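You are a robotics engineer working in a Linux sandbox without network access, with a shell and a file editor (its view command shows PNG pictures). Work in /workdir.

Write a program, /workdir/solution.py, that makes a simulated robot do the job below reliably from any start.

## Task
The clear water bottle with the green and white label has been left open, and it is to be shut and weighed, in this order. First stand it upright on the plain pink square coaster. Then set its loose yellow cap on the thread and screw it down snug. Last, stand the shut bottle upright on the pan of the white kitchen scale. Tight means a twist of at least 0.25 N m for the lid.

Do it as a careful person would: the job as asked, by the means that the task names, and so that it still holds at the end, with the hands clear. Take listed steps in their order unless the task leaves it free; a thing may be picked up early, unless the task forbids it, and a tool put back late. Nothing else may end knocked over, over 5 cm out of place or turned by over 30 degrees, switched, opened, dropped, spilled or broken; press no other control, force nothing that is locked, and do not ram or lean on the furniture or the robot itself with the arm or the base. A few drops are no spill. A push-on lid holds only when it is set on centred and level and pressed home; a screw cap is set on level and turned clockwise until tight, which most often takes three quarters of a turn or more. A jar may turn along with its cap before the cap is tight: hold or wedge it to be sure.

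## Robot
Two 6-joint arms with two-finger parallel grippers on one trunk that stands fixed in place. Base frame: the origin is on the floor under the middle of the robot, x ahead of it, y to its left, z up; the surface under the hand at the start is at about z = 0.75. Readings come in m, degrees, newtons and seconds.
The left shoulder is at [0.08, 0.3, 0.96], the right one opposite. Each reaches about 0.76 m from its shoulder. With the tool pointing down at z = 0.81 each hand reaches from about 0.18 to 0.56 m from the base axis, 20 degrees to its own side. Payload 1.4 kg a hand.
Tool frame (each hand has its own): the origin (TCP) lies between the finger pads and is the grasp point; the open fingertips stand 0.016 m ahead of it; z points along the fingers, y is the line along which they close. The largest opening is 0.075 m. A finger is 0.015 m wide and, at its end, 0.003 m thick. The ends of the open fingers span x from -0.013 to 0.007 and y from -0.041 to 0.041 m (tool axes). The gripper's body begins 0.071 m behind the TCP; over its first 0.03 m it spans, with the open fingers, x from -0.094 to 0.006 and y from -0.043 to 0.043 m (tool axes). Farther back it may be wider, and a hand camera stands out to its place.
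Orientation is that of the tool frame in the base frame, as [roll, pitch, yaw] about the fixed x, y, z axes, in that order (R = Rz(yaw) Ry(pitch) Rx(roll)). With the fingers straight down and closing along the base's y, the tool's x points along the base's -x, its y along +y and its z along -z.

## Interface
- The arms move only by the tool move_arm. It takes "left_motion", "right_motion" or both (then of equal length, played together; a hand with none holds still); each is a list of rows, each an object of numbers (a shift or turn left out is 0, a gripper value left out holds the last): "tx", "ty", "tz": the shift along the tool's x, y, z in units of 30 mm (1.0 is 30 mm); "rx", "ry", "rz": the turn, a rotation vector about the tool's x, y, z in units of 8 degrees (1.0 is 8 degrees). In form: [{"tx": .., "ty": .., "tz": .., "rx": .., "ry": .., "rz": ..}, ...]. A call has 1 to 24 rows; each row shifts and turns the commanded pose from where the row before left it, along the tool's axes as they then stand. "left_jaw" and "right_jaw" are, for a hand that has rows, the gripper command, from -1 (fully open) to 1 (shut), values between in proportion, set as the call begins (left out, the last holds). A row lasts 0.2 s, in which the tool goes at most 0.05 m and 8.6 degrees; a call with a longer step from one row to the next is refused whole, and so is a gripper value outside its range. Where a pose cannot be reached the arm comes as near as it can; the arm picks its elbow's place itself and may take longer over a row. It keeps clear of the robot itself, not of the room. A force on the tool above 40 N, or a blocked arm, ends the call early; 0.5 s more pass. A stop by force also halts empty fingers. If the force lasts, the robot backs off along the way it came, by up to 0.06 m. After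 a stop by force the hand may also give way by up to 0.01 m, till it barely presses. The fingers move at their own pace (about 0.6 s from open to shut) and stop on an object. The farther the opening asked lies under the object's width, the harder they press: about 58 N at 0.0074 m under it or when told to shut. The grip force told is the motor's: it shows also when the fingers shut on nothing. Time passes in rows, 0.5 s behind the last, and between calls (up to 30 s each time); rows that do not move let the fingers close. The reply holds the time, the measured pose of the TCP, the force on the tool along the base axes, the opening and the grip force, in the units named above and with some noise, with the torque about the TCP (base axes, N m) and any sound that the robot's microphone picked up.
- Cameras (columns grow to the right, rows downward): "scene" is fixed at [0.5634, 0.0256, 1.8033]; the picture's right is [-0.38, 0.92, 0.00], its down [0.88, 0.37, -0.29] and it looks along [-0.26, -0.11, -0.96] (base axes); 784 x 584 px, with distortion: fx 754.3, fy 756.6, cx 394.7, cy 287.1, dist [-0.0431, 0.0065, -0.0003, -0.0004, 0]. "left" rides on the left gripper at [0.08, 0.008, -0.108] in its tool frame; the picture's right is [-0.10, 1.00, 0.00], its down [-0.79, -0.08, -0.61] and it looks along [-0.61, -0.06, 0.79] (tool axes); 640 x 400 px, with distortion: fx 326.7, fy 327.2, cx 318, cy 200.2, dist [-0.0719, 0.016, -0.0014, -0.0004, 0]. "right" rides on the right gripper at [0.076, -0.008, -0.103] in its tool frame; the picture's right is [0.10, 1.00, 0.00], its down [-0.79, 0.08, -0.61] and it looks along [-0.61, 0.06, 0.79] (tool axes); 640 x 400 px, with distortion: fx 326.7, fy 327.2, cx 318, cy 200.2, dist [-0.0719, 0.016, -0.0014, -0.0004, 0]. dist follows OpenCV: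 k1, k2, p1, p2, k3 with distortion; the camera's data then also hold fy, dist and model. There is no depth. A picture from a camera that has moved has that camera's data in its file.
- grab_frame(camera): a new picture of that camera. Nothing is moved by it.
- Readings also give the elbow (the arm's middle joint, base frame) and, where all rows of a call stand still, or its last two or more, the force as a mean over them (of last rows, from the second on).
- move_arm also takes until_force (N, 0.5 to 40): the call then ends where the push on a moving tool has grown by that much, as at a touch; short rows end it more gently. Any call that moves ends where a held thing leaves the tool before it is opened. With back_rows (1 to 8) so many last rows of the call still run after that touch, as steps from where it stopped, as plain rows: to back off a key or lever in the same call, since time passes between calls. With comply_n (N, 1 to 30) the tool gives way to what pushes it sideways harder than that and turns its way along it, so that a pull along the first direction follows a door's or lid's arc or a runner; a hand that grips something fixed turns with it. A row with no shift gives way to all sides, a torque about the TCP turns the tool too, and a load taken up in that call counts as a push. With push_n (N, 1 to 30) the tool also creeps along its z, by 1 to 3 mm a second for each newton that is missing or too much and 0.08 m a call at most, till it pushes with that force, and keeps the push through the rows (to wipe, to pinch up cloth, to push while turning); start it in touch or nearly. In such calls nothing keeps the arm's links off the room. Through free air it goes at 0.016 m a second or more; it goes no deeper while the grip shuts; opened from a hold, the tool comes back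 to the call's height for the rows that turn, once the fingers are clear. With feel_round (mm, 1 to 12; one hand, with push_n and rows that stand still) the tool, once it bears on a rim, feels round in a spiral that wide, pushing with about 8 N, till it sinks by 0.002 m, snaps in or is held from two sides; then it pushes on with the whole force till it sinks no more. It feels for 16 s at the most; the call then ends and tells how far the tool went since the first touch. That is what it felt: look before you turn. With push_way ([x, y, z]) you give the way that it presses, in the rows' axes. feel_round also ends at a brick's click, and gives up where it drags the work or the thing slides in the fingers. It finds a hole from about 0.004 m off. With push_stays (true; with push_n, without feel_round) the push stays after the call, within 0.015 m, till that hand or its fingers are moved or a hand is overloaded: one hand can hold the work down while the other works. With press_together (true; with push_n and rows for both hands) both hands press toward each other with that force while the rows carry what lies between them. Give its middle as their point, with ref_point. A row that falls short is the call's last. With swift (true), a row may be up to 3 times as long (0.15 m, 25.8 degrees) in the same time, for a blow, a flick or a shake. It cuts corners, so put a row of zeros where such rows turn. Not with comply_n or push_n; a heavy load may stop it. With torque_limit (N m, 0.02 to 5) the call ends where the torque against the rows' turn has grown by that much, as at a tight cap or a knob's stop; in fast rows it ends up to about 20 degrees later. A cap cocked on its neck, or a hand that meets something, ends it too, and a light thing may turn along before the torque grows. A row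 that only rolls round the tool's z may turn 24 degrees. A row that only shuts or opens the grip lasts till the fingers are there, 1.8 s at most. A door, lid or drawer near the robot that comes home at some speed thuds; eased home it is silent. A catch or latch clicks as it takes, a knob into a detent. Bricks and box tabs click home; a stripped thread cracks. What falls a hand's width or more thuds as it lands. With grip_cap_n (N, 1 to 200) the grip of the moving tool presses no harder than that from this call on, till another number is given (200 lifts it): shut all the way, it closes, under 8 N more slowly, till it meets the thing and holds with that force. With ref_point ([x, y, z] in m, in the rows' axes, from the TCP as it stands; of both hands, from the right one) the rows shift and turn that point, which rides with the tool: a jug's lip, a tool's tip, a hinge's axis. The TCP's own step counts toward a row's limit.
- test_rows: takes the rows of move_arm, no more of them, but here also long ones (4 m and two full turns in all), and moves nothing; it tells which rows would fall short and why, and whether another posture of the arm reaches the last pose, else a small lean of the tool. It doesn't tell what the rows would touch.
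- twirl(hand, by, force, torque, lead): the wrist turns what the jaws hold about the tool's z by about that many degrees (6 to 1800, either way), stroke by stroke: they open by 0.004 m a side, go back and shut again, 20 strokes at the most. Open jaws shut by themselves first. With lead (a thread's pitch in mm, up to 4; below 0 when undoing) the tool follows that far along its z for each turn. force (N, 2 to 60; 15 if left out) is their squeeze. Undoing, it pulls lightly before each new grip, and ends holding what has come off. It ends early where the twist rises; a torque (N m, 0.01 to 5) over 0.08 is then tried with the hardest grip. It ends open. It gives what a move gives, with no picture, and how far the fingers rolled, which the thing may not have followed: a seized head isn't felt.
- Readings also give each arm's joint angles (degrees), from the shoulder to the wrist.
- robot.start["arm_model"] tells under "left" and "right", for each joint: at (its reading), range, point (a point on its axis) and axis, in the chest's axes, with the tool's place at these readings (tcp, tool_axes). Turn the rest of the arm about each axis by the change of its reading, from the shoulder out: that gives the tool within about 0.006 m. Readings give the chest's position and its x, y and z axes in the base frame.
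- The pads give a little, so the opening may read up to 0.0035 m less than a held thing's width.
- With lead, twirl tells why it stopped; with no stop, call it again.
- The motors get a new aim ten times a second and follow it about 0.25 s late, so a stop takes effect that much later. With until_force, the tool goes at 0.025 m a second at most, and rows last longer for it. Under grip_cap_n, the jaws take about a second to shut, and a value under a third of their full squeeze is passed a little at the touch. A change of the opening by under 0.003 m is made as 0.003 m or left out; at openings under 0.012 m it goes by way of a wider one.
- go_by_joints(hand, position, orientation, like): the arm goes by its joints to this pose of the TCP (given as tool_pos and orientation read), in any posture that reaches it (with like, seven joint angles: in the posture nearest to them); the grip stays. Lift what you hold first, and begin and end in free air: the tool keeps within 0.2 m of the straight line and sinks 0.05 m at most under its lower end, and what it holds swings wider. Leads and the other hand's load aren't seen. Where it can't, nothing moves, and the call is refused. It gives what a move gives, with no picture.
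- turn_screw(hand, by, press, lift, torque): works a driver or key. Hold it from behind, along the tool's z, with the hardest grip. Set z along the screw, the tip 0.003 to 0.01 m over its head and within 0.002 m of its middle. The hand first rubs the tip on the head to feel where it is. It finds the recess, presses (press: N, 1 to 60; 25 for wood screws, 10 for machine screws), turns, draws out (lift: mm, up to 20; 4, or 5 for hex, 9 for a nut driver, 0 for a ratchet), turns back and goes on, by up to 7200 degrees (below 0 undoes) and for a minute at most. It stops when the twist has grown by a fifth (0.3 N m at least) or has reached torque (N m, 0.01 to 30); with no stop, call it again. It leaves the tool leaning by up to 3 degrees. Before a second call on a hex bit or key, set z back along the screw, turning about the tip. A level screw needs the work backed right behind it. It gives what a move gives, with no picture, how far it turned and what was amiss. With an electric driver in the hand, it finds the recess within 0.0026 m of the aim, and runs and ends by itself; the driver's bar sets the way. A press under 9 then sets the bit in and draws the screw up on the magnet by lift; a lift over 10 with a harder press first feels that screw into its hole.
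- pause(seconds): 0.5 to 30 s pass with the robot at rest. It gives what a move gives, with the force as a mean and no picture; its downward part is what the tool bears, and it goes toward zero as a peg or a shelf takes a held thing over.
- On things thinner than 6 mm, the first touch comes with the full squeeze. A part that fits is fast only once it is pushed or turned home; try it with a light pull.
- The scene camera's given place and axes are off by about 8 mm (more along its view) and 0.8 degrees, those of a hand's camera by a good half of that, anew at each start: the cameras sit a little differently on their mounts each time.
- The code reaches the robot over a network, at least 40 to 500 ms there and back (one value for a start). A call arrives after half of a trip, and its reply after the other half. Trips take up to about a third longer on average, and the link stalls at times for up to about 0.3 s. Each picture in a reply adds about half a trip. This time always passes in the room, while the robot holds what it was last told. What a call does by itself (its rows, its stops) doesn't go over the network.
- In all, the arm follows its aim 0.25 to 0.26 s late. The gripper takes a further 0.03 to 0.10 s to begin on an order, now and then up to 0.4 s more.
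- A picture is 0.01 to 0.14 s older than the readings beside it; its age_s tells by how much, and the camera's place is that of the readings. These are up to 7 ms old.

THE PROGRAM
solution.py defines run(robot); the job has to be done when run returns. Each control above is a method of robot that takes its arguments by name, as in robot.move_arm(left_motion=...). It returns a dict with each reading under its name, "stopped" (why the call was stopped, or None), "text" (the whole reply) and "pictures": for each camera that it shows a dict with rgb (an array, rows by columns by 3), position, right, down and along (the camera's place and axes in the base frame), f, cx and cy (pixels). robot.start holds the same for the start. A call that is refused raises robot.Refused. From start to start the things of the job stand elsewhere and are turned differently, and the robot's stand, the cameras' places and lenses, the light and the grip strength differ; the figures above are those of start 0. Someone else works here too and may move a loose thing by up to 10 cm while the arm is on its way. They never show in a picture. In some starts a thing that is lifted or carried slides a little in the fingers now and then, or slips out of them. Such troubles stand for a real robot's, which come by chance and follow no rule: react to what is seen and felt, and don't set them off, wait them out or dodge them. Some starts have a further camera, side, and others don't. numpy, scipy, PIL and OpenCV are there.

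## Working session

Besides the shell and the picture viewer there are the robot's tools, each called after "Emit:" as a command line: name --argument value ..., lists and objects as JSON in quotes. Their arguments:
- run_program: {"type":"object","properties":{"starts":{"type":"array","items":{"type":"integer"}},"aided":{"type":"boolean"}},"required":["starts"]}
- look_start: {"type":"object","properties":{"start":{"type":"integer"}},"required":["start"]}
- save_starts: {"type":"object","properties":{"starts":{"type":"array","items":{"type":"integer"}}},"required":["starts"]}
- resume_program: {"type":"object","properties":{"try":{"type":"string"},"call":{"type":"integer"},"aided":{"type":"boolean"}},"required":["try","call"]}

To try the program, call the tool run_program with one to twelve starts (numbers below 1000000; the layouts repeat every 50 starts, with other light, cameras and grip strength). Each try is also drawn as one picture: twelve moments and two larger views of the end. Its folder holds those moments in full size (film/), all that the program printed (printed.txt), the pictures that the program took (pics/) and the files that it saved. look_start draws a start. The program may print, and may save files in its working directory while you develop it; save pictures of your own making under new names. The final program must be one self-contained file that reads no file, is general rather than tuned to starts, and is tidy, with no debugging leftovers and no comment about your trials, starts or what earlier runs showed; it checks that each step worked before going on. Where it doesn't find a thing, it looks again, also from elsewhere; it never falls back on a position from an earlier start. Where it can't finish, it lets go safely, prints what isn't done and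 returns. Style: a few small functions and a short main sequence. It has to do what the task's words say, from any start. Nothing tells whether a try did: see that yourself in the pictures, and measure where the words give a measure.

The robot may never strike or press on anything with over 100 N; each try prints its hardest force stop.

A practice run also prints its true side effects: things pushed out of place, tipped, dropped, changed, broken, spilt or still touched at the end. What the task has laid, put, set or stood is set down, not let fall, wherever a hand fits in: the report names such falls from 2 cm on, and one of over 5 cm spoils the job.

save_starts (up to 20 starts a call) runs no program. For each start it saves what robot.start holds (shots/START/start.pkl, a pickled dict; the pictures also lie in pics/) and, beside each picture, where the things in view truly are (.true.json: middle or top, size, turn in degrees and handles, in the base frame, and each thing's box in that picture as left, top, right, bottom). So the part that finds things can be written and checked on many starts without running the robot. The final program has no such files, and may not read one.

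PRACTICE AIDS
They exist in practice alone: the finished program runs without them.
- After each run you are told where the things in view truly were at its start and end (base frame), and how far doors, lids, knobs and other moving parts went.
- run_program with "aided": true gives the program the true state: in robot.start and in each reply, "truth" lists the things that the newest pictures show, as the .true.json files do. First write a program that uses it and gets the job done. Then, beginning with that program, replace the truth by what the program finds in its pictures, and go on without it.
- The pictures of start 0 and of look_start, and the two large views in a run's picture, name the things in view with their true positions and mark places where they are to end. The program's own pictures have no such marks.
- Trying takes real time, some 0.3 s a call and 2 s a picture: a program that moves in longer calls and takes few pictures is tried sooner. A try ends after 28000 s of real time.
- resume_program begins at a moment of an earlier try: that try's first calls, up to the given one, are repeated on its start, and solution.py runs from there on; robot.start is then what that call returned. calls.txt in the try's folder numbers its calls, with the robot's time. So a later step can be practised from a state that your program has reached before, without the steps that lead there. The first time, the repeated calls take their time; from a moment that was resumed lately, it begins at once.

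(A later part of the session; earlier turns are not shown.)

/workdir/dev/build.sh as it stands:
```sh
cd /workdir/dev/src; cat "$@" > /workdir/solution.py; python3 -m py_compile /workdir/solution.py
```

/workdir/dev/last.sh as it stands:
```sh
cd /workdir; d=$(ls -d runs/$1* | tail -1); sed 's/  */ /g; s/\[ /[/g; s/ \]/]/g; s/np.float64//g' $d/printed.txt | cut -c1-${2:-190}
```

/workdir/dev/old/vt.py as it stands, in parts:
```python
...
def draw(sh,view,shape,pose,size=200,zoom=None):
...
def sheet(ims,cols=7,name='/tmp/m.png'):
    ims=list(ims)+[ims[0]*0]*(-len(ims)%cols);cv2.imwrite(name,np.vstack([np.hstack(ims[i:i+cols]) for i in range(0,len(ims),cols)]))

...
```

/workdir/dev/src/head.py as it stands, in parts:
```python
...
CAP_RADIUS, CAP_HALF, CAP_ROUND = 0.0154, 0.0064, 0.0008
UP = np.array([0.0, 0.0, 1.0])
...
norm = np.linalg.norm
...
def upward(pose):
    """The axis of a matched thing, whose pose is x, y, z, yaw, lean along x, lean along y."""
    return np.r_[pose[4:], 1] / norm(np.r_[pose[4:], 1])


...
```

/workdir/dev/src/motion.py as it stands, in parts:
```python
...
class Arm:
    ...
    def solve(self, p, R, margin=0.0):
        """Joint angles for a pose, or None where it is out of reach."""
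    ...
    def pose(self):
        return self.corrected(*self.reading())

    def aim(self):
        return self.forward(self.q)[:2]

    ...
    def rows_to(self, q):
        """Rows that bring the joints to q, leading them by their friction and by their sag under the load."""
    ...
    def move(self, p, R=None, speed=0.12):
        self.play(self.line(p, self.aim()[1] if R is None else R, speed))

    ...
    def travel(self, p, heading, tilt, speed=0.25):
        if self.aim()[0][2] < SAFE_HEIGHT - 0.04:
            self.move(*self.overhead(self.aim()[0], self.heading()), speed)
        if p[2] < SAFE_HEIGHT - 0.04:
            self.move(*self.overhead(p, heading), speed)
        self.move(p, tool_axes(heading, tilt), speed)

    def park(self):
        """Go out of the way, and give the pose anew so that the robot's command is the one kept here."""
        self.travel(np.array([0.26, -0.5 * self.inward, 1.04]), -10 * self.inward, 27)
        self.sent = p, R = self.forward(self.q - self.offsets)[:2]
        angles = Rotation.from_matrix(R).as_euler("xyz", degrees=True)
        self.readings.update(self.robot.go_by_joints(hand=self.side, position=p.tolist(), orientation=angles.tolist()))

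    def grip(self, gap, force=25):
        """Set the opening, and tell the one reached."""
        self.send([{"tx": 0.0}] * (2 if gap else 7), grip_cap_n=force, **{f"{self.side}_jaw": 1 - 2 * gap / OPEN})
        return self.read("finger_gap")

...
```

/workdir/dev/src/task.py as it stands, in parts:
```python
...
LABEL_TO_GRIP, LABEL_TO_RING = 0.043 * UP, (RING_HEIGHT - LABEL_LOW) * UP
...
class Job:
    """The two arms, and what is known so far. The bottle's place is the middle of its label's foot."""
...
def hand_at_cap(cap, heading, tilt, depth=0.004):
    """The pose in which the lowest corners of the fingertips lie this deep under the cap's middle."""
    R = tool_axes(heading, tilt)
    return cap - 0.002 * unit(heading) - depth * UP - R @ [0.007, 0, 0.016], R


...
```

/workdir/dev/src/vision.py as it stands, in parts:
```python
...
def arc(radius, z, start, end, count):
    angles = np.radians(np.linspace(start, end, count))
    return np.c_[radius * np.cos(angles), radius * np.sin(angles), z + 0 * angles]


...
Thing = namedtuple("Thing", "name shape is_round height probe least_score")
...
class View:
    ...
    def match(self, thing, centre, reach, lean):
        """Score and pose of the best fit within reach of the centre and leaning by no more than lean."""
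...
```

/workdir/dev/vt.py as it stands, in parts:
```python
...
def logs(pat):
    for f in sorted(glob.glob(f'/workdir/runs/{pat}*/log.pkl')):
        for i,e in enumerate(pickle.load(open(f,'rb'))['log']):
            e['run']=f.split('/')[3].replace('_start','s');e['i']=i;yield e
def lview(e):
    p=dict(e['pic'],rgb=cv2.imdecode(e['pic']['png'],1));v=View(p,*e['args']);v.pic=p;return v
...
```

```bash
cd /workdir; python3 dev/rep.py 022
```

```text
== 022_start13
  @5 MISS [-120.2 -47.6 -59.5] [-122. -45.]
  @14 NOTE way [-119.5 -48.4 -0.] shift [5.2 -9.2 0.] true [-123. -45.]
  @17 NOTE way [-23.1 -3.7 -0.] shift [11.4 -8.5 0.] true [-22. -1.]
  @20 NOTE way [-0.4 2. -0.] shift [11.8 -9.7 0.] true [0. 4.]
  @23 MISS [-0.4 -0.3 -61.5] [-2. 2.]
  @23 PLAN 74.4 -6.5 30 60
  @67 TEXT ['left hand out of reach, approached as far as the arm can: row 2 (row 2: the arm would meet the other arm; short by 0.024 m and 3.0 degrees)']
  @67 Trouble: the left arm was stopped: it fell short
  @70 MISS [-7.5 9.2 -61.5] [-7. 12.]
  @70 PLAN 72.6 -6.6 30 60
  @84 Trouble: the cap on the bottle is not where it was expected
  @87 MISS [-7.4 24.4 -61.5] [-7. 27.]
  @97 NOTE way [-8.8 26. -0.] shift [24.4 -9.4 0.] true [-3. 28.]
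  @101 NOTE way [-2. -0.6 -0.] shift [24.9 -9.1 0.] true [4. 1.]
  @105 MISS [7. -0.6 -61.5] [8. 2.]
  @105 PLAN 80.2 -7.2 30 60
  @118 MISS [-276.9 -718.3 -43.5] [65. -243.]
  @119 Trouble: the bottle is not where it was expected
  @119 Not done: stand the bottle on the scale
  offsets 3 ['[0.2 -1. -24.] T[0.1 -1.  -26.5]) 2 0)', '[-0.6 0.4 -13.6] T[0.  0.  -16.5]) 2 0)'] regrips 28
  tz 9 8 10 12 13 11 8 9 12 10 14 10 14 8 13 7 9 8 9 8 11 14 12 11 19 30 47
  max tilt 4 lid 4 time 421.8
  low bottle:mouth=7 bottle:cap=7 face_b:bottl=17 grasp_:bottl=27 grasp_:label=37 follow:coast=26 shut_b:bottl=38 shut_b:top=9 cap_to:bottl=41 cap_to:skirt=34 take_h:top=11
== 022_start22
  @5 MISS [-168.6 206.8 -59.5] [-169. 210.]
  @14 NOTE way [-168. 206.8 -0.] shift [9.8 -0.9 0.] true [-168. 211.]
  @17 NOTE way [-98. 122.7 -0.] shift [9.8 -1.8 0.] true [-99. 126.]
  @20 NOTE way [-31. 39.3 -0.] shift [11.8 -6.7 0.] true [-30. 39.]
  @24 NOTE way [-0.1 0.6 -0.] shift [12.7 -7.5 0.] true [1. 0.]
  @27 MISS [-0.7 -1. -61.5] [0. -2.]
  @27 PLAN 59.4 4.6 30 50.0
  @52 TEXT ['heard: thud']
  @56 Trouble: the cap on the bottle is not where it was expected
  @58 MISS [-0.9 -1.1 -61.5] [0. -2.]
  @58 PLAN 59.4 4.7 30 50.0
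  @67 Trouble: no posture reaches the cap
  @69 MISS [-0.9 -1.1 -61.5] [0. -2.]
  @69 PLAN 59.4 4.7 30 50.0
  @78 Trouble: no posture reaches the cap
  @78 Not done: screw the cap on, stand the bottle on the scale
  offsets 4 ['[-0.2 -0.5 -24.7] T[-4.  0.3 -28.5]) 1 0)', '[-8.1 -0.2 -17.] T[-8.1 -0.3 -21.5]) 1 0)'] regrips 0
  tz 
  max tilt 1 lid 103 time 263.2
  low bottle:mouth=8 bottle:cap=10 face_b:bottl=34 grasp_:bottl=41 follow:coast=24 shut_b:bottl=40 shut_b:top=15 survey:cap=21 seat_c:neck=36 cap_to:neck=39 cap_to:skirt=31 take_h:top=19
== 022_start32
  @5 MISS [-133.4 73.8 -59.5] [-136. 73.]
  @11 Trouble: the right arm was stopped: stopped in row 6 (right hand): the held thing left the tool; the commanded pose is now the measured one
  @15 MISS [-133.7 88.2 -59.5] [-136. 88.]
  @24 NOTE way [-132.8 88.5 -0.] shift [7.5 11. 0.] true [-135. 88.]
  @28 NOTE way [-43.5 29. -0.] shift [10.1 10.3 0.] true [-44. 28.]
  @31 NOTE way [-0.3 2.4 -0.] shift [11.9 9.1 0.] true [-1. 0.]
  @34 MISS [0.1 2. -61.5] [-1. -1.]
  @34 PLAN 33.6 -20.5 45 55.0
  @42 Trouble: the left hand does not reach [0.5 -0.1 1.]
  @44 MISS [0. 2. -61.5] [-1. -1.]
  @44 PLAN 33.6 -20.5 45 55.0
  @52 Trouble: the left hand does not reach [0.5 -0.1 1.]
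  @52 Not done: screw the cap on, stand the bottle on the scale
  offsets 0 [] regrips 0
  tz 
  max tilt 4 lid 11 time 256.0
  low bottle:mouth=9 bottle:cap=9 face_b:bottl=35 grasp_:bottl=37 follow:coast=23 shut_b:bottl=33 shut_b:top=-1
== 022_start6
  @5 MISS [-269.6 -333.6 -59.5] [-301. 156.]
  @6 Trouble: the bottle is not where it was expected
  @10 MISS [-269.4 -333.9 -59.5] [-301. 156.]
  @11 Trouble: the bottle is not where it was expected
  @15 MISS [-269.4 -334. -59.5] [-301. 156.]
  @16 Trouble: the bottle is not where it was expected
  @16 Not done: stand the bottle on the coaster, screw the cap on, stand the bottle on the scale
  offsets 0 [] regrips 0
  tz 
  max tilt 0 lid 0 time 47.9
  low bottle:mouth=21 bottle:cap=27 face_b:bottl=14
```

```bash
cd /workdir; bash dev/last.sh 022_start22 150 | sed -n '/^ 28 /,/^ 57 /p' | grep -v 'follow\|bottle_from'; python3 dev/pick.py 022s22:39,40,41,43,44,46,48,49,50,52,53,54 022s6:5 022s13:118,117,84,67,66
```

```text
 28 le shut_bottle bottle 0.41 d[-8.4 4.9 -7.] lean[2.5 0.2] err[-5.2 -0.8 -6.5] tilt 0
 29 le shut_bottle cap on the bottle 0.17 d[-2.9 -8. -3.] lean[-1.7 1.2] err[-120.7 -42.4 206.] tilt 0
 30 sc survey cap 0.64 d[32.1 333.9 -0.] lean[0. 0.] err[2.1 -4.1 0.4] tilt 0
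 31 ri face_bottle bottle 0.45 d[2.2 6.4 -6.5] lean[1.3 5.2] err[5.5 0.7 -6.] tilt 0
 32 ri face_bottle bottle 0.50 d[-7.7 -5.6 9.8] lean[-0.4 -0.9] err[-5.1 2. 10.3] tilt 0
 33 le pick_cap cap 0.67 d[4.4 2.5 -0.8] lean[2.2 -0.4] err[6.5 -1.5 -0.4] tilt 0
 l t86 lag [-2. -1.3 -3.9] [0. 0.4 0.1] gap 58.9 tz -0.04 [('wat', 0.858, 0, -155.0), ('lid', 0.756, 0, -90.0)]
 34 le pick_cap cap at the fingers 0.61 d[-0.5 1.1 1.8] lean[1.8 -0.8] err[6. -0.4 1.3] tilt 0
 35 le pick_cap cap at the fingers 0.57 d[1. 1.8 -0.5] lean[-1.4 -1.7] err[7. 1.4 0.8] tilt 0
 l t95 lag [4.5 2.1 2.9] [0.1 -1. -0.] gap 30.6 tz 0.01 [('wat', 0.858, 0, -155.0), ('lid', 0.757, 0, -90.0)]
 36 le seat_cap neck 0.36 d[2.2 0.9 -0.] lean[0.3 0.1] err[4.4 0.5 0.5] tilt 0
 37 le cap_to_ring cap at the fingers 0.55 d[-6.5 -1.2 -4.8] lean[2.8 0.] err[5. 0.5 -1.] tilt 1
 38 le cap_to_ring neck 0.39 d[1.3 0.1 -1.5] lean[1.6 -1.7] err[5.7 0.7 -1.] tilt 0
 39 ri cap_to_ring bottle 0.52 d[1.4 1.4 -0.1] lean[-0.1 -0.3] err[-6.1 -1.2 0.4] tilt 0
 40 ri cap_to_ring cap in the hand 0.31 d[1. 8. 2.4] lean[0. 0.] err[-6. 5.8 2.8] tilt 1
OFFSET left [8.8 1.4 -33.5] both [11.8 1.2 -33.5] true (array([8.1, 1.3, -33.5]), 1, 0)
 41 le cap_to_ring cap at the fingers 0.55 d[-4.5 -1. -4.2] lean[2.8 1.1] err[5.9 1.1 -1.9] tilt 1
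 42 le cap_to_ring neck 0.45 d[-1.6 0.1 1.7] lean[1.5 0.9] err[2.9 0.6 2.2] tilt 0
 43 ri cap_to_ring bottle 0.52 d[1.2 1.2 -0.2] lean[0.2 -0.3] err[-6.2 -1.4 0.3] tilt 0
 44 ri cap_to_ring cap in the hand 0.36 d[-3.4 6.9 5.] lean[0. 0.] err[-6.1 5.1 1.3] tilt 1
OFFSET left [-7.1 0.1 -22.5] both [0.2 -0.5 -22.5] true (array([-4. , 0.3, -26.5]), 1, 0)
 45 le cap_to_ring cap at the fingers 0.55 d[-5. -1. -4.1] lean[2.6 1.] err[5.5 1. -1.9] tilt 1
 46 le cap_to_ring neck 0.45 d[-1.3 -0.1 1.4] lean[1.5 -0.1] err[3.2 0.4 1.9] tilt 0
 47 ri cap_to_ring bottle 0.51 d[1.4 1.4 -0.3] lean[0.2 -0.2] err[-6.1 -1.2 0.2] tilt 0
 48 ri cap_to_ring cap in the hand 0.37 d[-1.7 8. 5.] lean[0. 0.] err[-4.8 6.8 1.4] tilt 1
OFFSET left [-6.4 -0. -24.7] both [-0.2 -0.5 -24.7] true (array([-4. , 0.3, -28.5]), 1, 0)
 49 le cap_to_ring cap at the fingers 0.54 d[-4.2 -0.6 -4.3] lean[0.4 0.9] err[6. 0.7 -2.6] tilt 1
 50 le cap_to_ring neck 0.49 d[-0.8 0.2 1.5] lean[0.1 1.3] err[3.6 0.8 2.] tilt 0
 51 ri cap_to_ring bottle 0.49 d[1. 0.4 -0.1] lean[0.2 -0.] err[-6.4 -2.2 0.4] tilt 0
 52 ri cap_to_ring cap in the hand 0.38 d[-5.8 -6. 2.2] lean[0. 0.] err[-9.3 -8.3 -1.9] tilt 1
OFFSET left [-10.4 -0.1 -17.] both [-8.1 -0.2 -17.] true (array([-8.1, -0.3, -21.5]), 1, 0)
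 l t116 lag [3.1 0.9 3.1] [-0.1 -0.8 -0.1] gap 54.6 tz 0.04 [('wat', 0.858, 0, -155.0), ('lid', 0.769, 103, 158.0)]
TEXT ['heard: thud']
 53 ri grasp_bottle bottle 0.42 d[-2.4 0.8 1.1] lean[1.2 -1.2] err[-9.9 -1.8 1.6] tilt 0
 54 ri grasp_bottle label 0.67 d[-0.5 2.3 0.3] lean[-1.1 -0.9] err[-8.4 -1.1 0.8] tilt 0
 55 ri grasp_bottle label 0.65 d[-3.2 0.2 -0.5] lean[-0.3 -1.1] err[-11.6 -0.9 0.3] tilt 0
 r t125 lag [-1.1 1. 2.5] [0.1 -0.3 0.2] gap 61.1 tz 0.03 [('wat', 0.858, 0, -155.0), ('lid', 0.766, 90, -139.0)]
 56 le take_hold cap on the bottle 0.19 d[-7.4 2.4 0.1] lean[-1. 1.1] err[-393.1 -27. 199.1] tilt 90
Trouble: the cap on the bottle is not where it was expected
 l t127 lag [0.9 0.8 -1.2] [-0.1 -0. -0.] gap 74.5 tz 0.03 [('wat', 0.858, 0, -155.0), ('lid', 0.766, 90, -139.0)]
 r t133 lag [-0.6 0.9 2.3] [0.1 -0.3 0.1] gap 75.0 tz 0.03 [('wat', 0.858, 0, -155.0), ('lid', 0.766, 90, -139.0)]
 r t138 lag [-0.4 0.3 -4.6] [-0.2 0.2 0.] gap 75.0 tz 0.04 [('wat', 0.858, 0, -155.0), ('lid', 0.766, 90, -139.0)]
```

View /tmp/m.png

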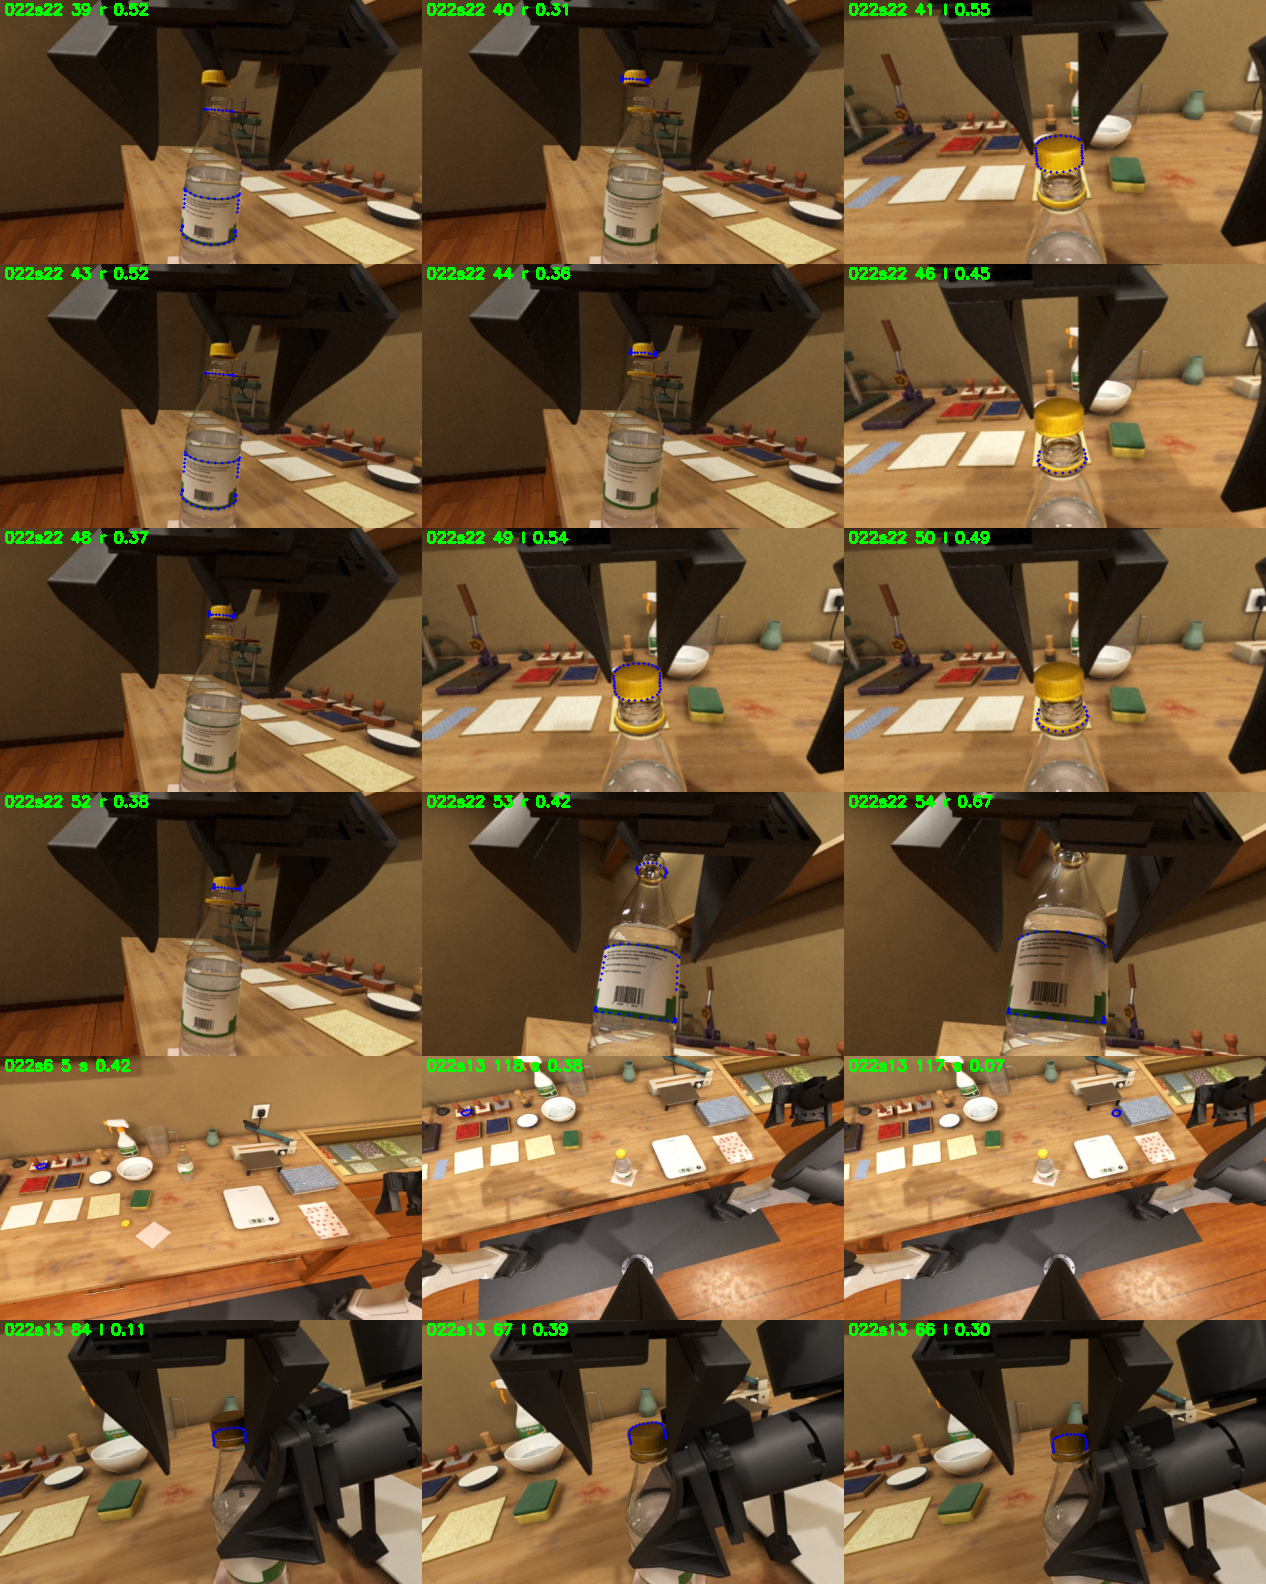

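```bash
cd /workdir; bash dev/last.sh 022_start13 150 | sed -n '/^ 5[0-9] /,/^ 68 /p' | grep -v 'REGRIP' | cut -c1-140 | tail -42; cd dev; cat > e28.py <<'E'
from vt import *
E=[e for e in logs('02[02]') if e['fn']=='take_hold' and e['T']['lid']['tilt']<20]
print(len(E));ims=[]
for e in E[2::6]:
    v=lview(e);c=e['pose'][:3];y=v.project@(c-v.position);u=y[:2]/y[2];p=v.pic
    K=np.array([[p['f'],0,p['cx']],[0,p['fy'],p['cy']],[0,0,1]]);im=cv2.undistort(p['rgb'],K,np.array(p['dist'],float))
    M=np.array([[-1,0,70+u[0]],[0,-1,60+u[1]]]);w=lambda a:cv2.warpAffine(a,M,(140,140));r,g,b=cv2.split(np.float32(im))
    G=lambda a:cv2.cvtColor(np.uint8(np.clip(w(cv2.GaussianBlur(a,(0,0),1))*70+70,0,255)),cv2.COLOR_GRAY2BGR)
    t=r+g+b
    ims.append(np.vstack([w(im[...,::-1]),G(v.channels['yellow']),G((g-b-np.maximum(0.7*(r-g),2.5*(g-r)))/(t+15)/.13),G(((g-b-np.maximum(.2*(r-g),2.5*(g-r)))/(t+15)-.1)/.11)]))
sheet(ims,9)
E
python3 e28.py
```

```text
 l t137 lag [3.7 -2.3 12.2] [-2. -1. 0.7] gap 30.6 tz 0.13 [('wat', 0.858, 0, -17.0), ('lid', 0.964, 0, -124.0)]
 l t138 lag [4.2 -2.2 11.8] [-1.7 -0.6 1.] gap 30.6 tz 0.11 [('wat', 0.858, 0, -17.0), ('lid', 0.964, 0, -134.0)]
 l t140 lag [10.6 1.5 12.9] [-1.6 -1.3 1.9] gap 54.7 tz 0.02 [('wat', 0.858, 0, -16.0), ('lid', 0.964, 0, -134.0)]
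 l t142 lag [-7.8 15.4 7.5] [3.2 1.2 -1.8] gap 54.4 tz -0.33 [('wat', 0.859, 3, -17.0), ('lid', 0.965, 3, -135.0)]
 54 le take_hold cap on the bottle 0.31 d[15.2 -1.4 -9.1] lean[1.1 1.1] err[11.4 -7.8 -11.6] tilt 3
 55 le take_hold cap on the bottle 0.55 d[-12. 3.2 10.5] lean[1.1 1.1] err[-3.7 -2.6 -1.1] tilt 4
 56 le take_hold cap on the bottle 0.55 d[-0.3 1.7 -0.7] lean[0.8 1.1] err[-1. -1. -1.9] tilt 2
 57 le take_hold cap on the bottle 0.51 d[1.8 -1.3 -2.] lean[-0.7 -1.1] err[-1. -1. -3.5] tilt 2
 58 le take_hold cap on the bottle 0.37 d[0.6 -1.5 -3.9] lean[1.1 1.1] err[0.6 -2.9 -6.4] tilt 2
 59 le take_hold cap on the bottle 0.51 d[-3. -1.4 2.] lean[1.1 -1.1] err[-2.6 -3.6 -2.5] tilt 2
 l t160 lag [1.4 -1. 8.4] [-0.7 -0.9 -0.1] gap 30.6 tz 0.04 [('wat', 0.859, 2, -17.0), ('lid', 0.965, 2, -136.0)]
 l t161 lag [2.3 -1.1 8.6] [-1. -0.9 0.8] gap 30.6 tz 0.08 [('wat', 0.859, 2, -17.0), ('lid', 0.965, 2, -145.0)]
 l t162 lag [2.9 -0.8 8.1] [-1.2 -0.9 0.6] gap 30.6 tz 0.09 [('wat', 0.859, 1, -17.0), ('lid', 0.964, 2, -155.0)]
 l t163 lag [3. -1.4 7.8] [-1.4 -0.8 0.8] gap 30.6 tz 0.12 [('wat', 0.859, 1, -17.0), ('lid', 0.964, 2, -165.0)]
 l t164 lag [3.1 -1.9 7.6] [-1.6 -0.8 0.9] gap 30.6 tz 0.1 [('wat', 0.859, 1, -17.0), ('lid', 0.964, 2, -175.0)]
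 l t165 lag [3.4 -1.8 7.3] [-1.7 -0.6 0.9] gap 30.6 tz 0.14 [('wat', 0.859, 1, -17.0), ('lid', 0.964, 2, 175.0)]
 l t166 lag [3.2 -2.5 6.7] [-1.6 -0.3 0.7] gap 30.6 tz 0.1 [('wat', 0.859, 1, -16.0), ('lid', 0.964, 2, 165.0)]
 l t168 lag [6.3 -0.2 7.2] [-1.3 -0.8 1.4] gap 54.7 tz 0.01 [('wat', 0.859, 1, -16.0), ('lid', 0.964, 1, 165.0)]
 l t172 lag [-8.1 13.5 1.3] [3.3 1.7 -1.5] gap 54.4 tz -0.16 [('wat', 0.858, 0, -17.0), ('lid', 0.964, 0, 164.0)]
 60 le take_hold cap on the bottle 0.40 d[4.4 -5.3 -1.4] lean[1.1 0.8] err[3.3 -5.2 -3.9] tilt 0
 61 le take_hold cap on the bottle 0.58 d[-3.9 1.6 1.7] lean[1. -1.1] err[-1.7 -2.6 -2.1] tilt 0
 62 le take_hold cap on the bottle 0.53 d[-3.8 -0.4 0.6] lean[1. -1.1] err[-2.5 -3.8 -2.4] tilt 0
 63 le take_hold cap on the bottle 0.52 d[-2.9 0.9 -0.4] lean[-0.5 -1.1] err[-2.5 -3.7 -2.1] tilt 0
 64 le take_hold cap on the bottle 0.51 d[-3. 0.5 -0.] lean[-0.8 -0.9] err[-3. -4.7 -2.9] tilt 0
 65 le take_hold cap on the bottle 0.52 d[-2.2 0.8 0.2] lean[0.6 -1.] err[-2.8 -4.2 -2.7] tilt 0
 l t189 lag [11.5 -1.2 10.4] [-1.6 -2.7 1.1] gap 31.0 tz 0.0 [('wat', 0.859, 1, -16.0), ('lid', 0.964, 1, 165.0)]
 l t190 lag [11.5 -1.9 10.6] [-1.9 -2.6 1.2] gap 31.0 tz 0.14 [('wat', 0.859, 1, -16.0), ('lid', 0.964, 1, 155.0)]
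 l t191 lag [11.4 -2.4 10.3] [-1.8 -2.1 1.8] gap 31.0 tz 0.08 [('wat', 0.859, 1, -16.0), ('lid', 0.963, 1, 146.0)]
 l t192 lag [10.8 -2.6 9.9] [-2. -2.1 1.9] gap 31.0 tz 0.13 [('wat', 0.859, 1, -16.0), ('lid', 0.963, 1, 136.0)]
 l t193 lag [10.5 -2.9 9.6] [-2.1 -2. 1.9] gap 31.0 tz 0.07 [('wat', 0.859, 1, -16.0), ('lid', 0.963, 1, 126.0)]
 l t194 lag [10.3 -3. 9.4] [-2.1 -1.9 1.6] gap 31.0 tz 0.09 [('wat', 0.859, 1, -16.0), ('lid', 0.963, 1, 115.0)]
 l t195 lag [9.5 -3.6 9.] [-1.9 -1.5 1.6] gap 31.0 tz 0.08 [('wat', 0.859, 1, -15.0), ('lid', 0.963, 1, 106.0)]
 l t196 lag [14.2 1.1 9.3] [-1.4 -2.2 1.5] gap 54.7 tz -0.01 [('wat', 0.859, 1, -15.0), ('lid', 0.963, 1, 106.0)]
 l t199 lag [-5.8 16.3 6.9] [3.5 0.9 -1.] gap 54.4 tz -0.21 [('wat', 0.858, 0, -16.0), ('lid', 0.963, 0, 105.0)]
 66 le take_hold cap on the bottle 0.30 d[15. -3.3 -13.] lean[1.1 -0.4] err[13.4 -6.8 -14.7] tilt 0
 67 le take_hold cap on the bottle 0.39 d[4.6 -4.3 9.2] lean[1.1 0.5] err[9. -4.1 -5.6] tilt 0
TEXT ['left hand out of reach, approached as far as the arm can: row 2 (row 2: the arm would meet the other arm; short by 0.024 m and 3.0 de
Trouble: the left arm was stopped: it fell short
 l t204 lag [2.1 9.1 3.2] [1.7 -0.1 0.2] gap 74.5 tz -0.43 [('wat', 0.859, 1, -21.0), ('lid', 0.963, 1, 104.0)]
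 r t212 lag [6.2 0.2 1.4] [0.2 -0.7 -1.2] gap 74.9 tz -0.04 [('wat', 0.858, 0, -18.0), ('lid', 0.963, 0, 118.0)]
 r t217 lag [-0.5 0.3 0.8] [0.3 -0.1 0.1] gap 74.9 tz 0.01 [('wat', 0.858, 0, -28.0), ('lid', 0.963, 0, 108.0)]
 68 sc follow coaster 0.47 d[-6.1 2.6 0.] lean[0. 0.] err[-0.6 -5.7 1.] tilt 0
56
```

View /tmp/m.png

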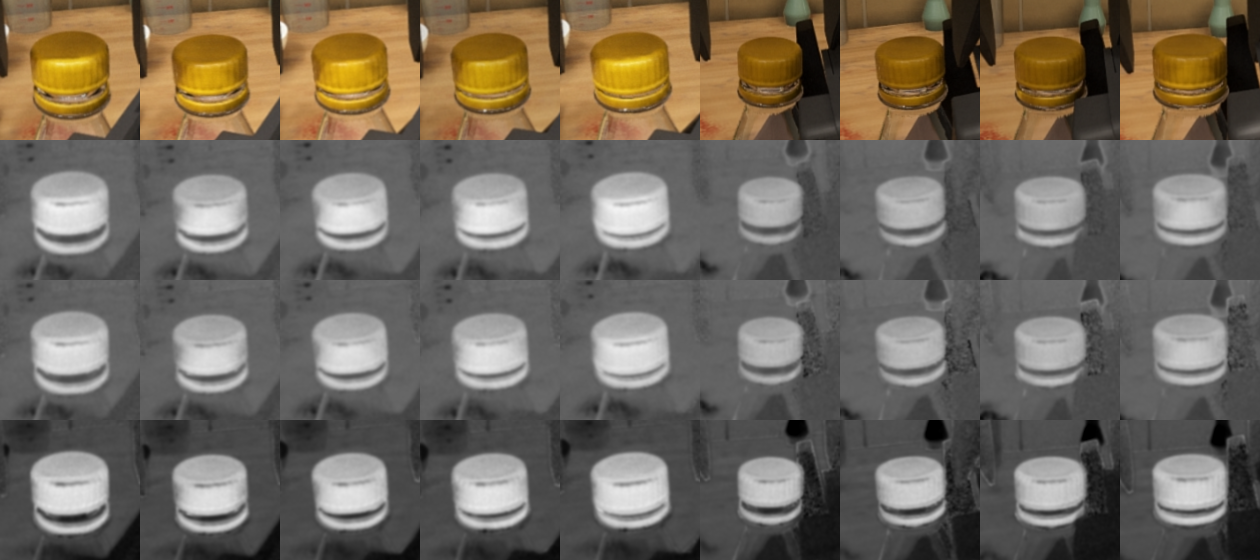

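```bash
cd /workdir; cat > dev/src/exp3.py <<'E'

np.set_printoptions(precision=1,suppress=True,linewidth=200)
import re
def run(robot):
    job=Job(robot);L,R=job.left,job.right
    L.park();R.park();L.grip(0.055);R.grip(0.061)
    foot=np.array([.37,-.02,.8135+.02]);out=[]
    for rt in (76,68):
        R.travel(foot+LABEL_TO_GRIP,66,rt)
        for lt in (30,45):
            L.travel(hand_at_cap(foot+LABEL_TO_RING+.08*UP,-30,lt)[0],-30,lt)
            for D in (50,65,80,95,110,125,140):
                p,A=hand_at_cap(foot+LABEL_TO_RING+.012*UP,66-D,lt,.003)
                try:
                    L.move(p+.06*UP,A);r=[]
                    st=(L.q,L.sent,L.lead)
                    rows=[x for k in range(1,13) for x in L.rows_to(L.solve(p+(.06-.01*k)*UP,A))]
                    L.q,L.sent,L.lead=st
                    t=robot.test_rows(left_motion=rows)['text'];t=' '.join(l for l in t.split('\n') if 'row' in l)
                    if D==80 and lt==30 and rt==76: print(t[:700])
                    for dz in (.03,.015,0,-.015):
                        L.move(p+dz*UP,A);lag=(L.pose()[0]-L.aim()[0])*1e3;r.append('%.0f/%.0f'%(norm(lag[:2]),lag[2]))
                        if norm(lag)>9: break
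                    print(rt,lt,D,r,re.findall(r'row (\d+)',t)[:1],re.findall(r'short by ([\d.]+)',t))
                except Trouble as e: print(rt,lt,D,r,e)
                L.move(L.aim()[0]+.07*UP)
            L.park()
    R.park()
E
bash dev/build.sh head.py vision.py motion.py task.py exp3.py
```

```text
(no output)
```

Emit:
run_program --starts '[6]' --aided true

```text
start 6: the program crashed; ended at 24 s after 11 calls; force stops 0; side effects: none; picture: runs/023_start6/film.png
truly, at the start (base frame, m): water bottle middle [0.769, -0.032, 0.856], turned -60.0 degrees; pink pulp coaster middle [0.468, 0.124, 0.751], turned -138.0 degrees; kitchen scale pan top [0.554, -0.25, 0.768], turned -90.0 degrees; kitchen scale tare button middle [0.45, -0.305, 0.769], slid to -0.0 (shut 0.0, open 0.002); kitchen scale middle [0.536, -0.25, 0.759], turned -90.0 degrees; lid middle [0.536, 0.22, 0.756], turned -90.0 degrees; pink cards in an open sleeve middle [0.42, -0.5, 0.751], turned -90.0 degrees; right bench drawer middle [0.528, -0.314, 0.63], slid to 0.0 (shut 0.0, open 0.36); middle bench drawer middle [0.528, 0.301, 0.63], slid to 0.0 (shut 0.0, open 0.36); rough cream art board middle [0.655, 0.31, 0.751], turned -88.0 degrees; sponge middle [0.65, 0.165, 0.766]; blank art board middle [0.66, 0.46, 0.751], turned -92.0 degrees; blue wave gift box lid middle [0.64, -0.54, 0.779], turned -88.0 degrees; blue wave gift box middle [0.64, -0.54, 0.77], turned -88.0 degrees; blank art board middle [0.66, 0.61, 0.751], turned -87.0 degrees
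truly, at the end (base frame, m): water bottle middle [0.769, -0.032, 0.856], turned -60.0 degrees; pink pulp coaster middle [0.468, 0.124, 0.751], turned -138.0 degrees; kitchen scale pan top [0.554, -0.25, 0.768], turned -90.0 degrees; kitchen scale middle [0.536, -0.25, 0.759], turned -90.0 degrees; kitchen scale tare button middle [0.45, -0.305, 0.769], slid to -0.0 (shut 0.0, open 0.002); lid middle [0.536, 0.22, 0.756], turned -90.0 degrees; sponge middle [0.65, 0.165, 0.766]; right bench drawer middle [0.528, -0.314, 0.63], slid to 0.0 (shut 0.0, open 0.36); middle bench drawer middle [0.528, 0.301, 0.63], slid to 0.0 (shut 0.0, open 0.36)
truly, parts that move: kitchen scale tare button slides from 0 (shut) to 2 (open) mm: -0 at the start, -0 to -0 on the way, -0 at the end; right bench drawer slides from 0 (shut) to 360 (open) mm: 0 at the start, 0 to 0 on the way, 0 at the end; middle bench drawer slides from 0 (shut) to 360 (open) mm: 0 at the start, 0 to 0 on the way, 0 at the end
Traceback (most recent call last):
  File "solution.py", line 809, in run
    L.move(p+.06*UP,A);r=[]
    ~~~~~~^^^^^^^^^^^^
  File "solution.py", line 366, in move
    self.play(self.line(p, self.aim()[1] if R is None else R, speed))
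              ~~~~~~~~~^^^^^^^^^^^^^^^^^^^^^^^^^^^^^^^^^^^^^^^^^^^^^
  File "solution.py", line 337, in line
    raise Trouble(f"the {self.side} hand does not reach {p.round(2)}")
<run_path>.Trouble: the left hand does not reach [ 0.4 -0.   1.1]

During handling of the above exception, another exception occurred:

Traceback (most recent call last):
  File "solution.py", line 819, in run
    except Trouble as e: print(rt,lt,D,r,e)
                                       ^
UnboundLocalError: cannot access local variable 'r' where it is not associated with a value
```

```bash
cd /workdir; sed -i 's/foot=np.array(\[.37,-.02,.8135+.02\])/foot=np.array([.37,.0,.8135])/; s/^                try:/                r=[]\n                try:/; s/p+.06\*UP,A);r=\[\]/p+.04*UP,A)/; s/(.06-.01\*k)\*UP/(.04-.01*k)*UP/; s/L.move(L.aim()\[0\]+.07\*UP)/L.move(np.r_[L.aim()[0][:2],1.0])/; s/LABEL_TO_RING+.08\*UP/LABEL_TO_RING+.05*UP/' dev/src/exp3.py; bash dev/build.sh head.py vision.py motion.py task.py exp3.py
```

```text
(no output)
```

Emit:
run_program --starts '[6]' --aided true

```text
start 6: the program ran to its end; ended at 270 s after 228 calls; force stops 0; side effects: none; picture: runs/024_start6/film.png
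truly, at the start (base frame, m): water bottle middle [0.769, -0.032, 0.856], turned -60.0 degrees; pink pulp coaster middle [0.468, 0.124, 0.751], turned -138.0 degrees; kitchen scale pan top [0.554, -0.25, 0.768], turned -90.0 degrees; kitchen scale tare button middle [0.45, -0.305, 0.769], slid to -0.0 (shut 0.0, open 0.002); kitchen scale middle [0.536, -0.25, 0.759], turned -90.0 degrees; lid middle [0.536, 0.22, 0.756], turned -90.0 degrees; pink cards in an open sleeve middle [0.42, -0.5, 0.751], turned -90.0 degrees; right bench drawer middle [0.528, -0.314, 0.63], slid to 0.0 (shut 0.0, open 0.36); middle bench drawer middle [0.528, 0.301, 0.63], slid to 0.0 (shut 0.0, open 0.36); rough cream art board middle [0.655, 0.31, 0.751], turned -88.0 degrees; sponge middle [0.65, 0.165, 0.766]; blank art board middle [0.66, 0.46, 0.751], turned -92.0 degrees; blue wave gift box lid middle [0.64, -0.54, 0.779], turned -88.0 degrees; blue wave gift box middle [0.64, -0.54, 0.77], turned -88.0 degrees; blank art board middle [0.66, 0.61, 0.751], turned -87.0 degrees
truly, at the end (base frame, m): water bottle middle [0.769, -0.032, 0.856], turned -60.0 degrees; pink pulp coaster middle [0.468, 0.124, 0.751], turned -138.0 degrees; kitchen scale pan top [0.554, -0.25, 0.768], turned -90.0 degrees; pink cards in an open sleeve middle [0.42, -0.5, 0.751], turned -90.0 degrees; kitchen scale tare button middle [0.45, -0.305, 0.769], slid to -0.0 (shut 0.0, open 0.002)
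truly, parts that move: kitchen scale tare button slides from 0 (shut) to 2 (open) mm: -0 at the start, -0 to -0 on the way, -0 at the end; right bench drawer slides from 0 (shut) to 360 (open) mm: 0 at the start, 0 to 0 on the way, 0 at the end; middle bench drawer slides from 0 (shut) to 360 (open) mm: 0 at the start, 0 to 0 on the way, 0 at the end
76 30 50 ['0/-1', '0/-2', '1/-1', '1/-1'] [] []
76 30 65 ['0/-2', '0/-3', '1/-2', '0/-1'] [] []
every row is in reach
76 30 80 ['0/-1', '1/-1', '0/-2', '1/-1'] [] []
76 30 95 ['1/-1', '1/-1', '0/-0', '2/-1'] [] []
76 30 110 ['1/-1', '2/-3', '2/-2', '2/-1'] [] []
76 30 125 ['1/-2', '1/-2', '1/-2', '1/2'] [] []
76 30 140 ['1/-0', '1/-2', '1/0', '0/-4'] [] []
76 45 50 ['2/-4', '2/-2', '2/-1', '2/-0'] [] []
76 45 65 ['0/-0', '1/-2', '0/-0', '1/-1'] [] []
76 45 80 ['1/-2', '1/-2', '1/-1', '1/-3'] [] []
76 45 95 ['0/-1', '0/-1', '0/-1', '1/-2'] [] []
76 45 110 ['0/-0', '1/-1', '1/-2', '1/-1'] [] []
76 45 125 ['1/-3', '1/-2', '1/-1', '1/-1'] [] []
76 45 140 ['1/-1', '1/-1', '0/-1', '1/-1'] [] []
68 30 50 ['1/-2', '1/-3', '1/-2', '1/-2'] [] []
68 30 65 ['0/-1', '0/-3', '0/-2', '0/-0'] [] []
68 30 80 ['0/-2', '2/-3', '2/-2', '1/3'] [] []
68 30 95 ['1/-1', '1/-0', '1/-1', '1/-1'] [] []
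68 30 110 ['1/-1', '1/-2', '1/-3', '1/-1'] [] []
68 30 125 ['1/-0', '1/-1', '0/-0', '1/2'] [] []
68 30 140 ['1/-3', '1/-1', '1/0', '0/0'] [] []
68 45 50 ['1/-2', '2/-2', '1/-2', '1/1'] ['11'] ['0.01']
68 45 65 ['0/-2', '1/-2', '1/-1', '2/-1'] [] []
68 45 80 ['0/2', '0/0', '0/-2', '1/-0'] [] []
68 45 95 ['0/2', '1/-1', '1/-2', '1/-2'] [] []
68 45 110 ['1/0', '1/-1', '1/-1', '2/1'] [] []
68 45 125 ['0/-2', '1/-3', '0/-2', '2/4'] [] []
68 45 140 ['1/-1', '1/-1', '0/-1', '1/-0'] [] []
```

```bash
cd /workdir/dev; cat > e29.py <<'E'
from vt import *
def one(width,sine):
    edge,inset=arc(CAP_RADIUS,-CAP_HALF,-80,50,10),min(width,0.002)
    side=lambda r:np.linspace([0,-r,-0.8*CAP_HALF],[0,-r,0.3*CAP_HALF],6)
    return [("yellow",side(CAP_RADIUS-inset),side(CAP_RADIUS+width)),("yellow",edge+inset*UP,edge-width*UP)]
S=Thing('s',one,True,None,.003,.2);ims=[]
L=list(logs('02[0-2]'))
for k,e in enumerate(L):
    if e['thing']!='cap in the hand' or e['score']<.2: continue
    v=lview(e);body=L[k-1]['pose'];T=e['T'];tr=np.array(T['lid']['centre'])-T['water bottle']['centre']-.0925*UP
    over=body[:3]+(.1375+tr[2])*upward(body);w=np.cross(UP,over-v.position);w/=norm(w);al=np.cross(w,UP)
    s,p=v.match(S,over+tr*[1,1,0],[.005,.005,.008],0)
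    f=lambda q:np.array([(q[:3]-over-tr*[1,1,0])@a for a in (w,al,UP)])*1e3
    print(e['run'],e['i'],'old',f(e['pose']),'new %.2f'%s,f(p));ims.append(draw(v,S,p,f"{e['run']} {e['i']}",150))
sheet(ims,8)
E
python3 e29.py
```

```text
020s0 26 old [ 0.7 -5.  -0.7] new 0.63 [1.  2.2 0.2]
020s0 42 old [ 0.5  2.6 -0.1] new 0.61 [0.7 5.5 0.1]
020s0 46 old [ 0.9 -2.4 -1.3] new 0.61 [ 0.7 -2.5 -1. ]
020s0 50 old [ 0.2 -4.3 -1.3] new 0.60 [-0.1 -4.5 -0.4]
022s13 36 old [ 0.6 -6.6 -2. ] new 0.48 [ 1.2  4.1 -0.4]
022s13 40 old [ 0.  -8.2 -1.1] new 0.51 [ 0.  -5.1 -1.4]
022s13 44 old [-0.6 -4.8 -1.2] new 0.44 [-0.5 -0.4 -0.8]
022s22 40 old [3.5 7.  2.4] new 0.64 [ 0.1  1.2 -0.5]
022s22 44 old [3.9 6.4 1. ] new 0.64 [ 1.4  4.7 -0.2]
022s22 48 old [3.6 7.8 1.2] new 0.63 [ 1.5  4.3 -0.3]
022s22 52 old [ 0.1 -7.  -2.3] new 0.60 [ 0.1 -5.7 -1.5]
```

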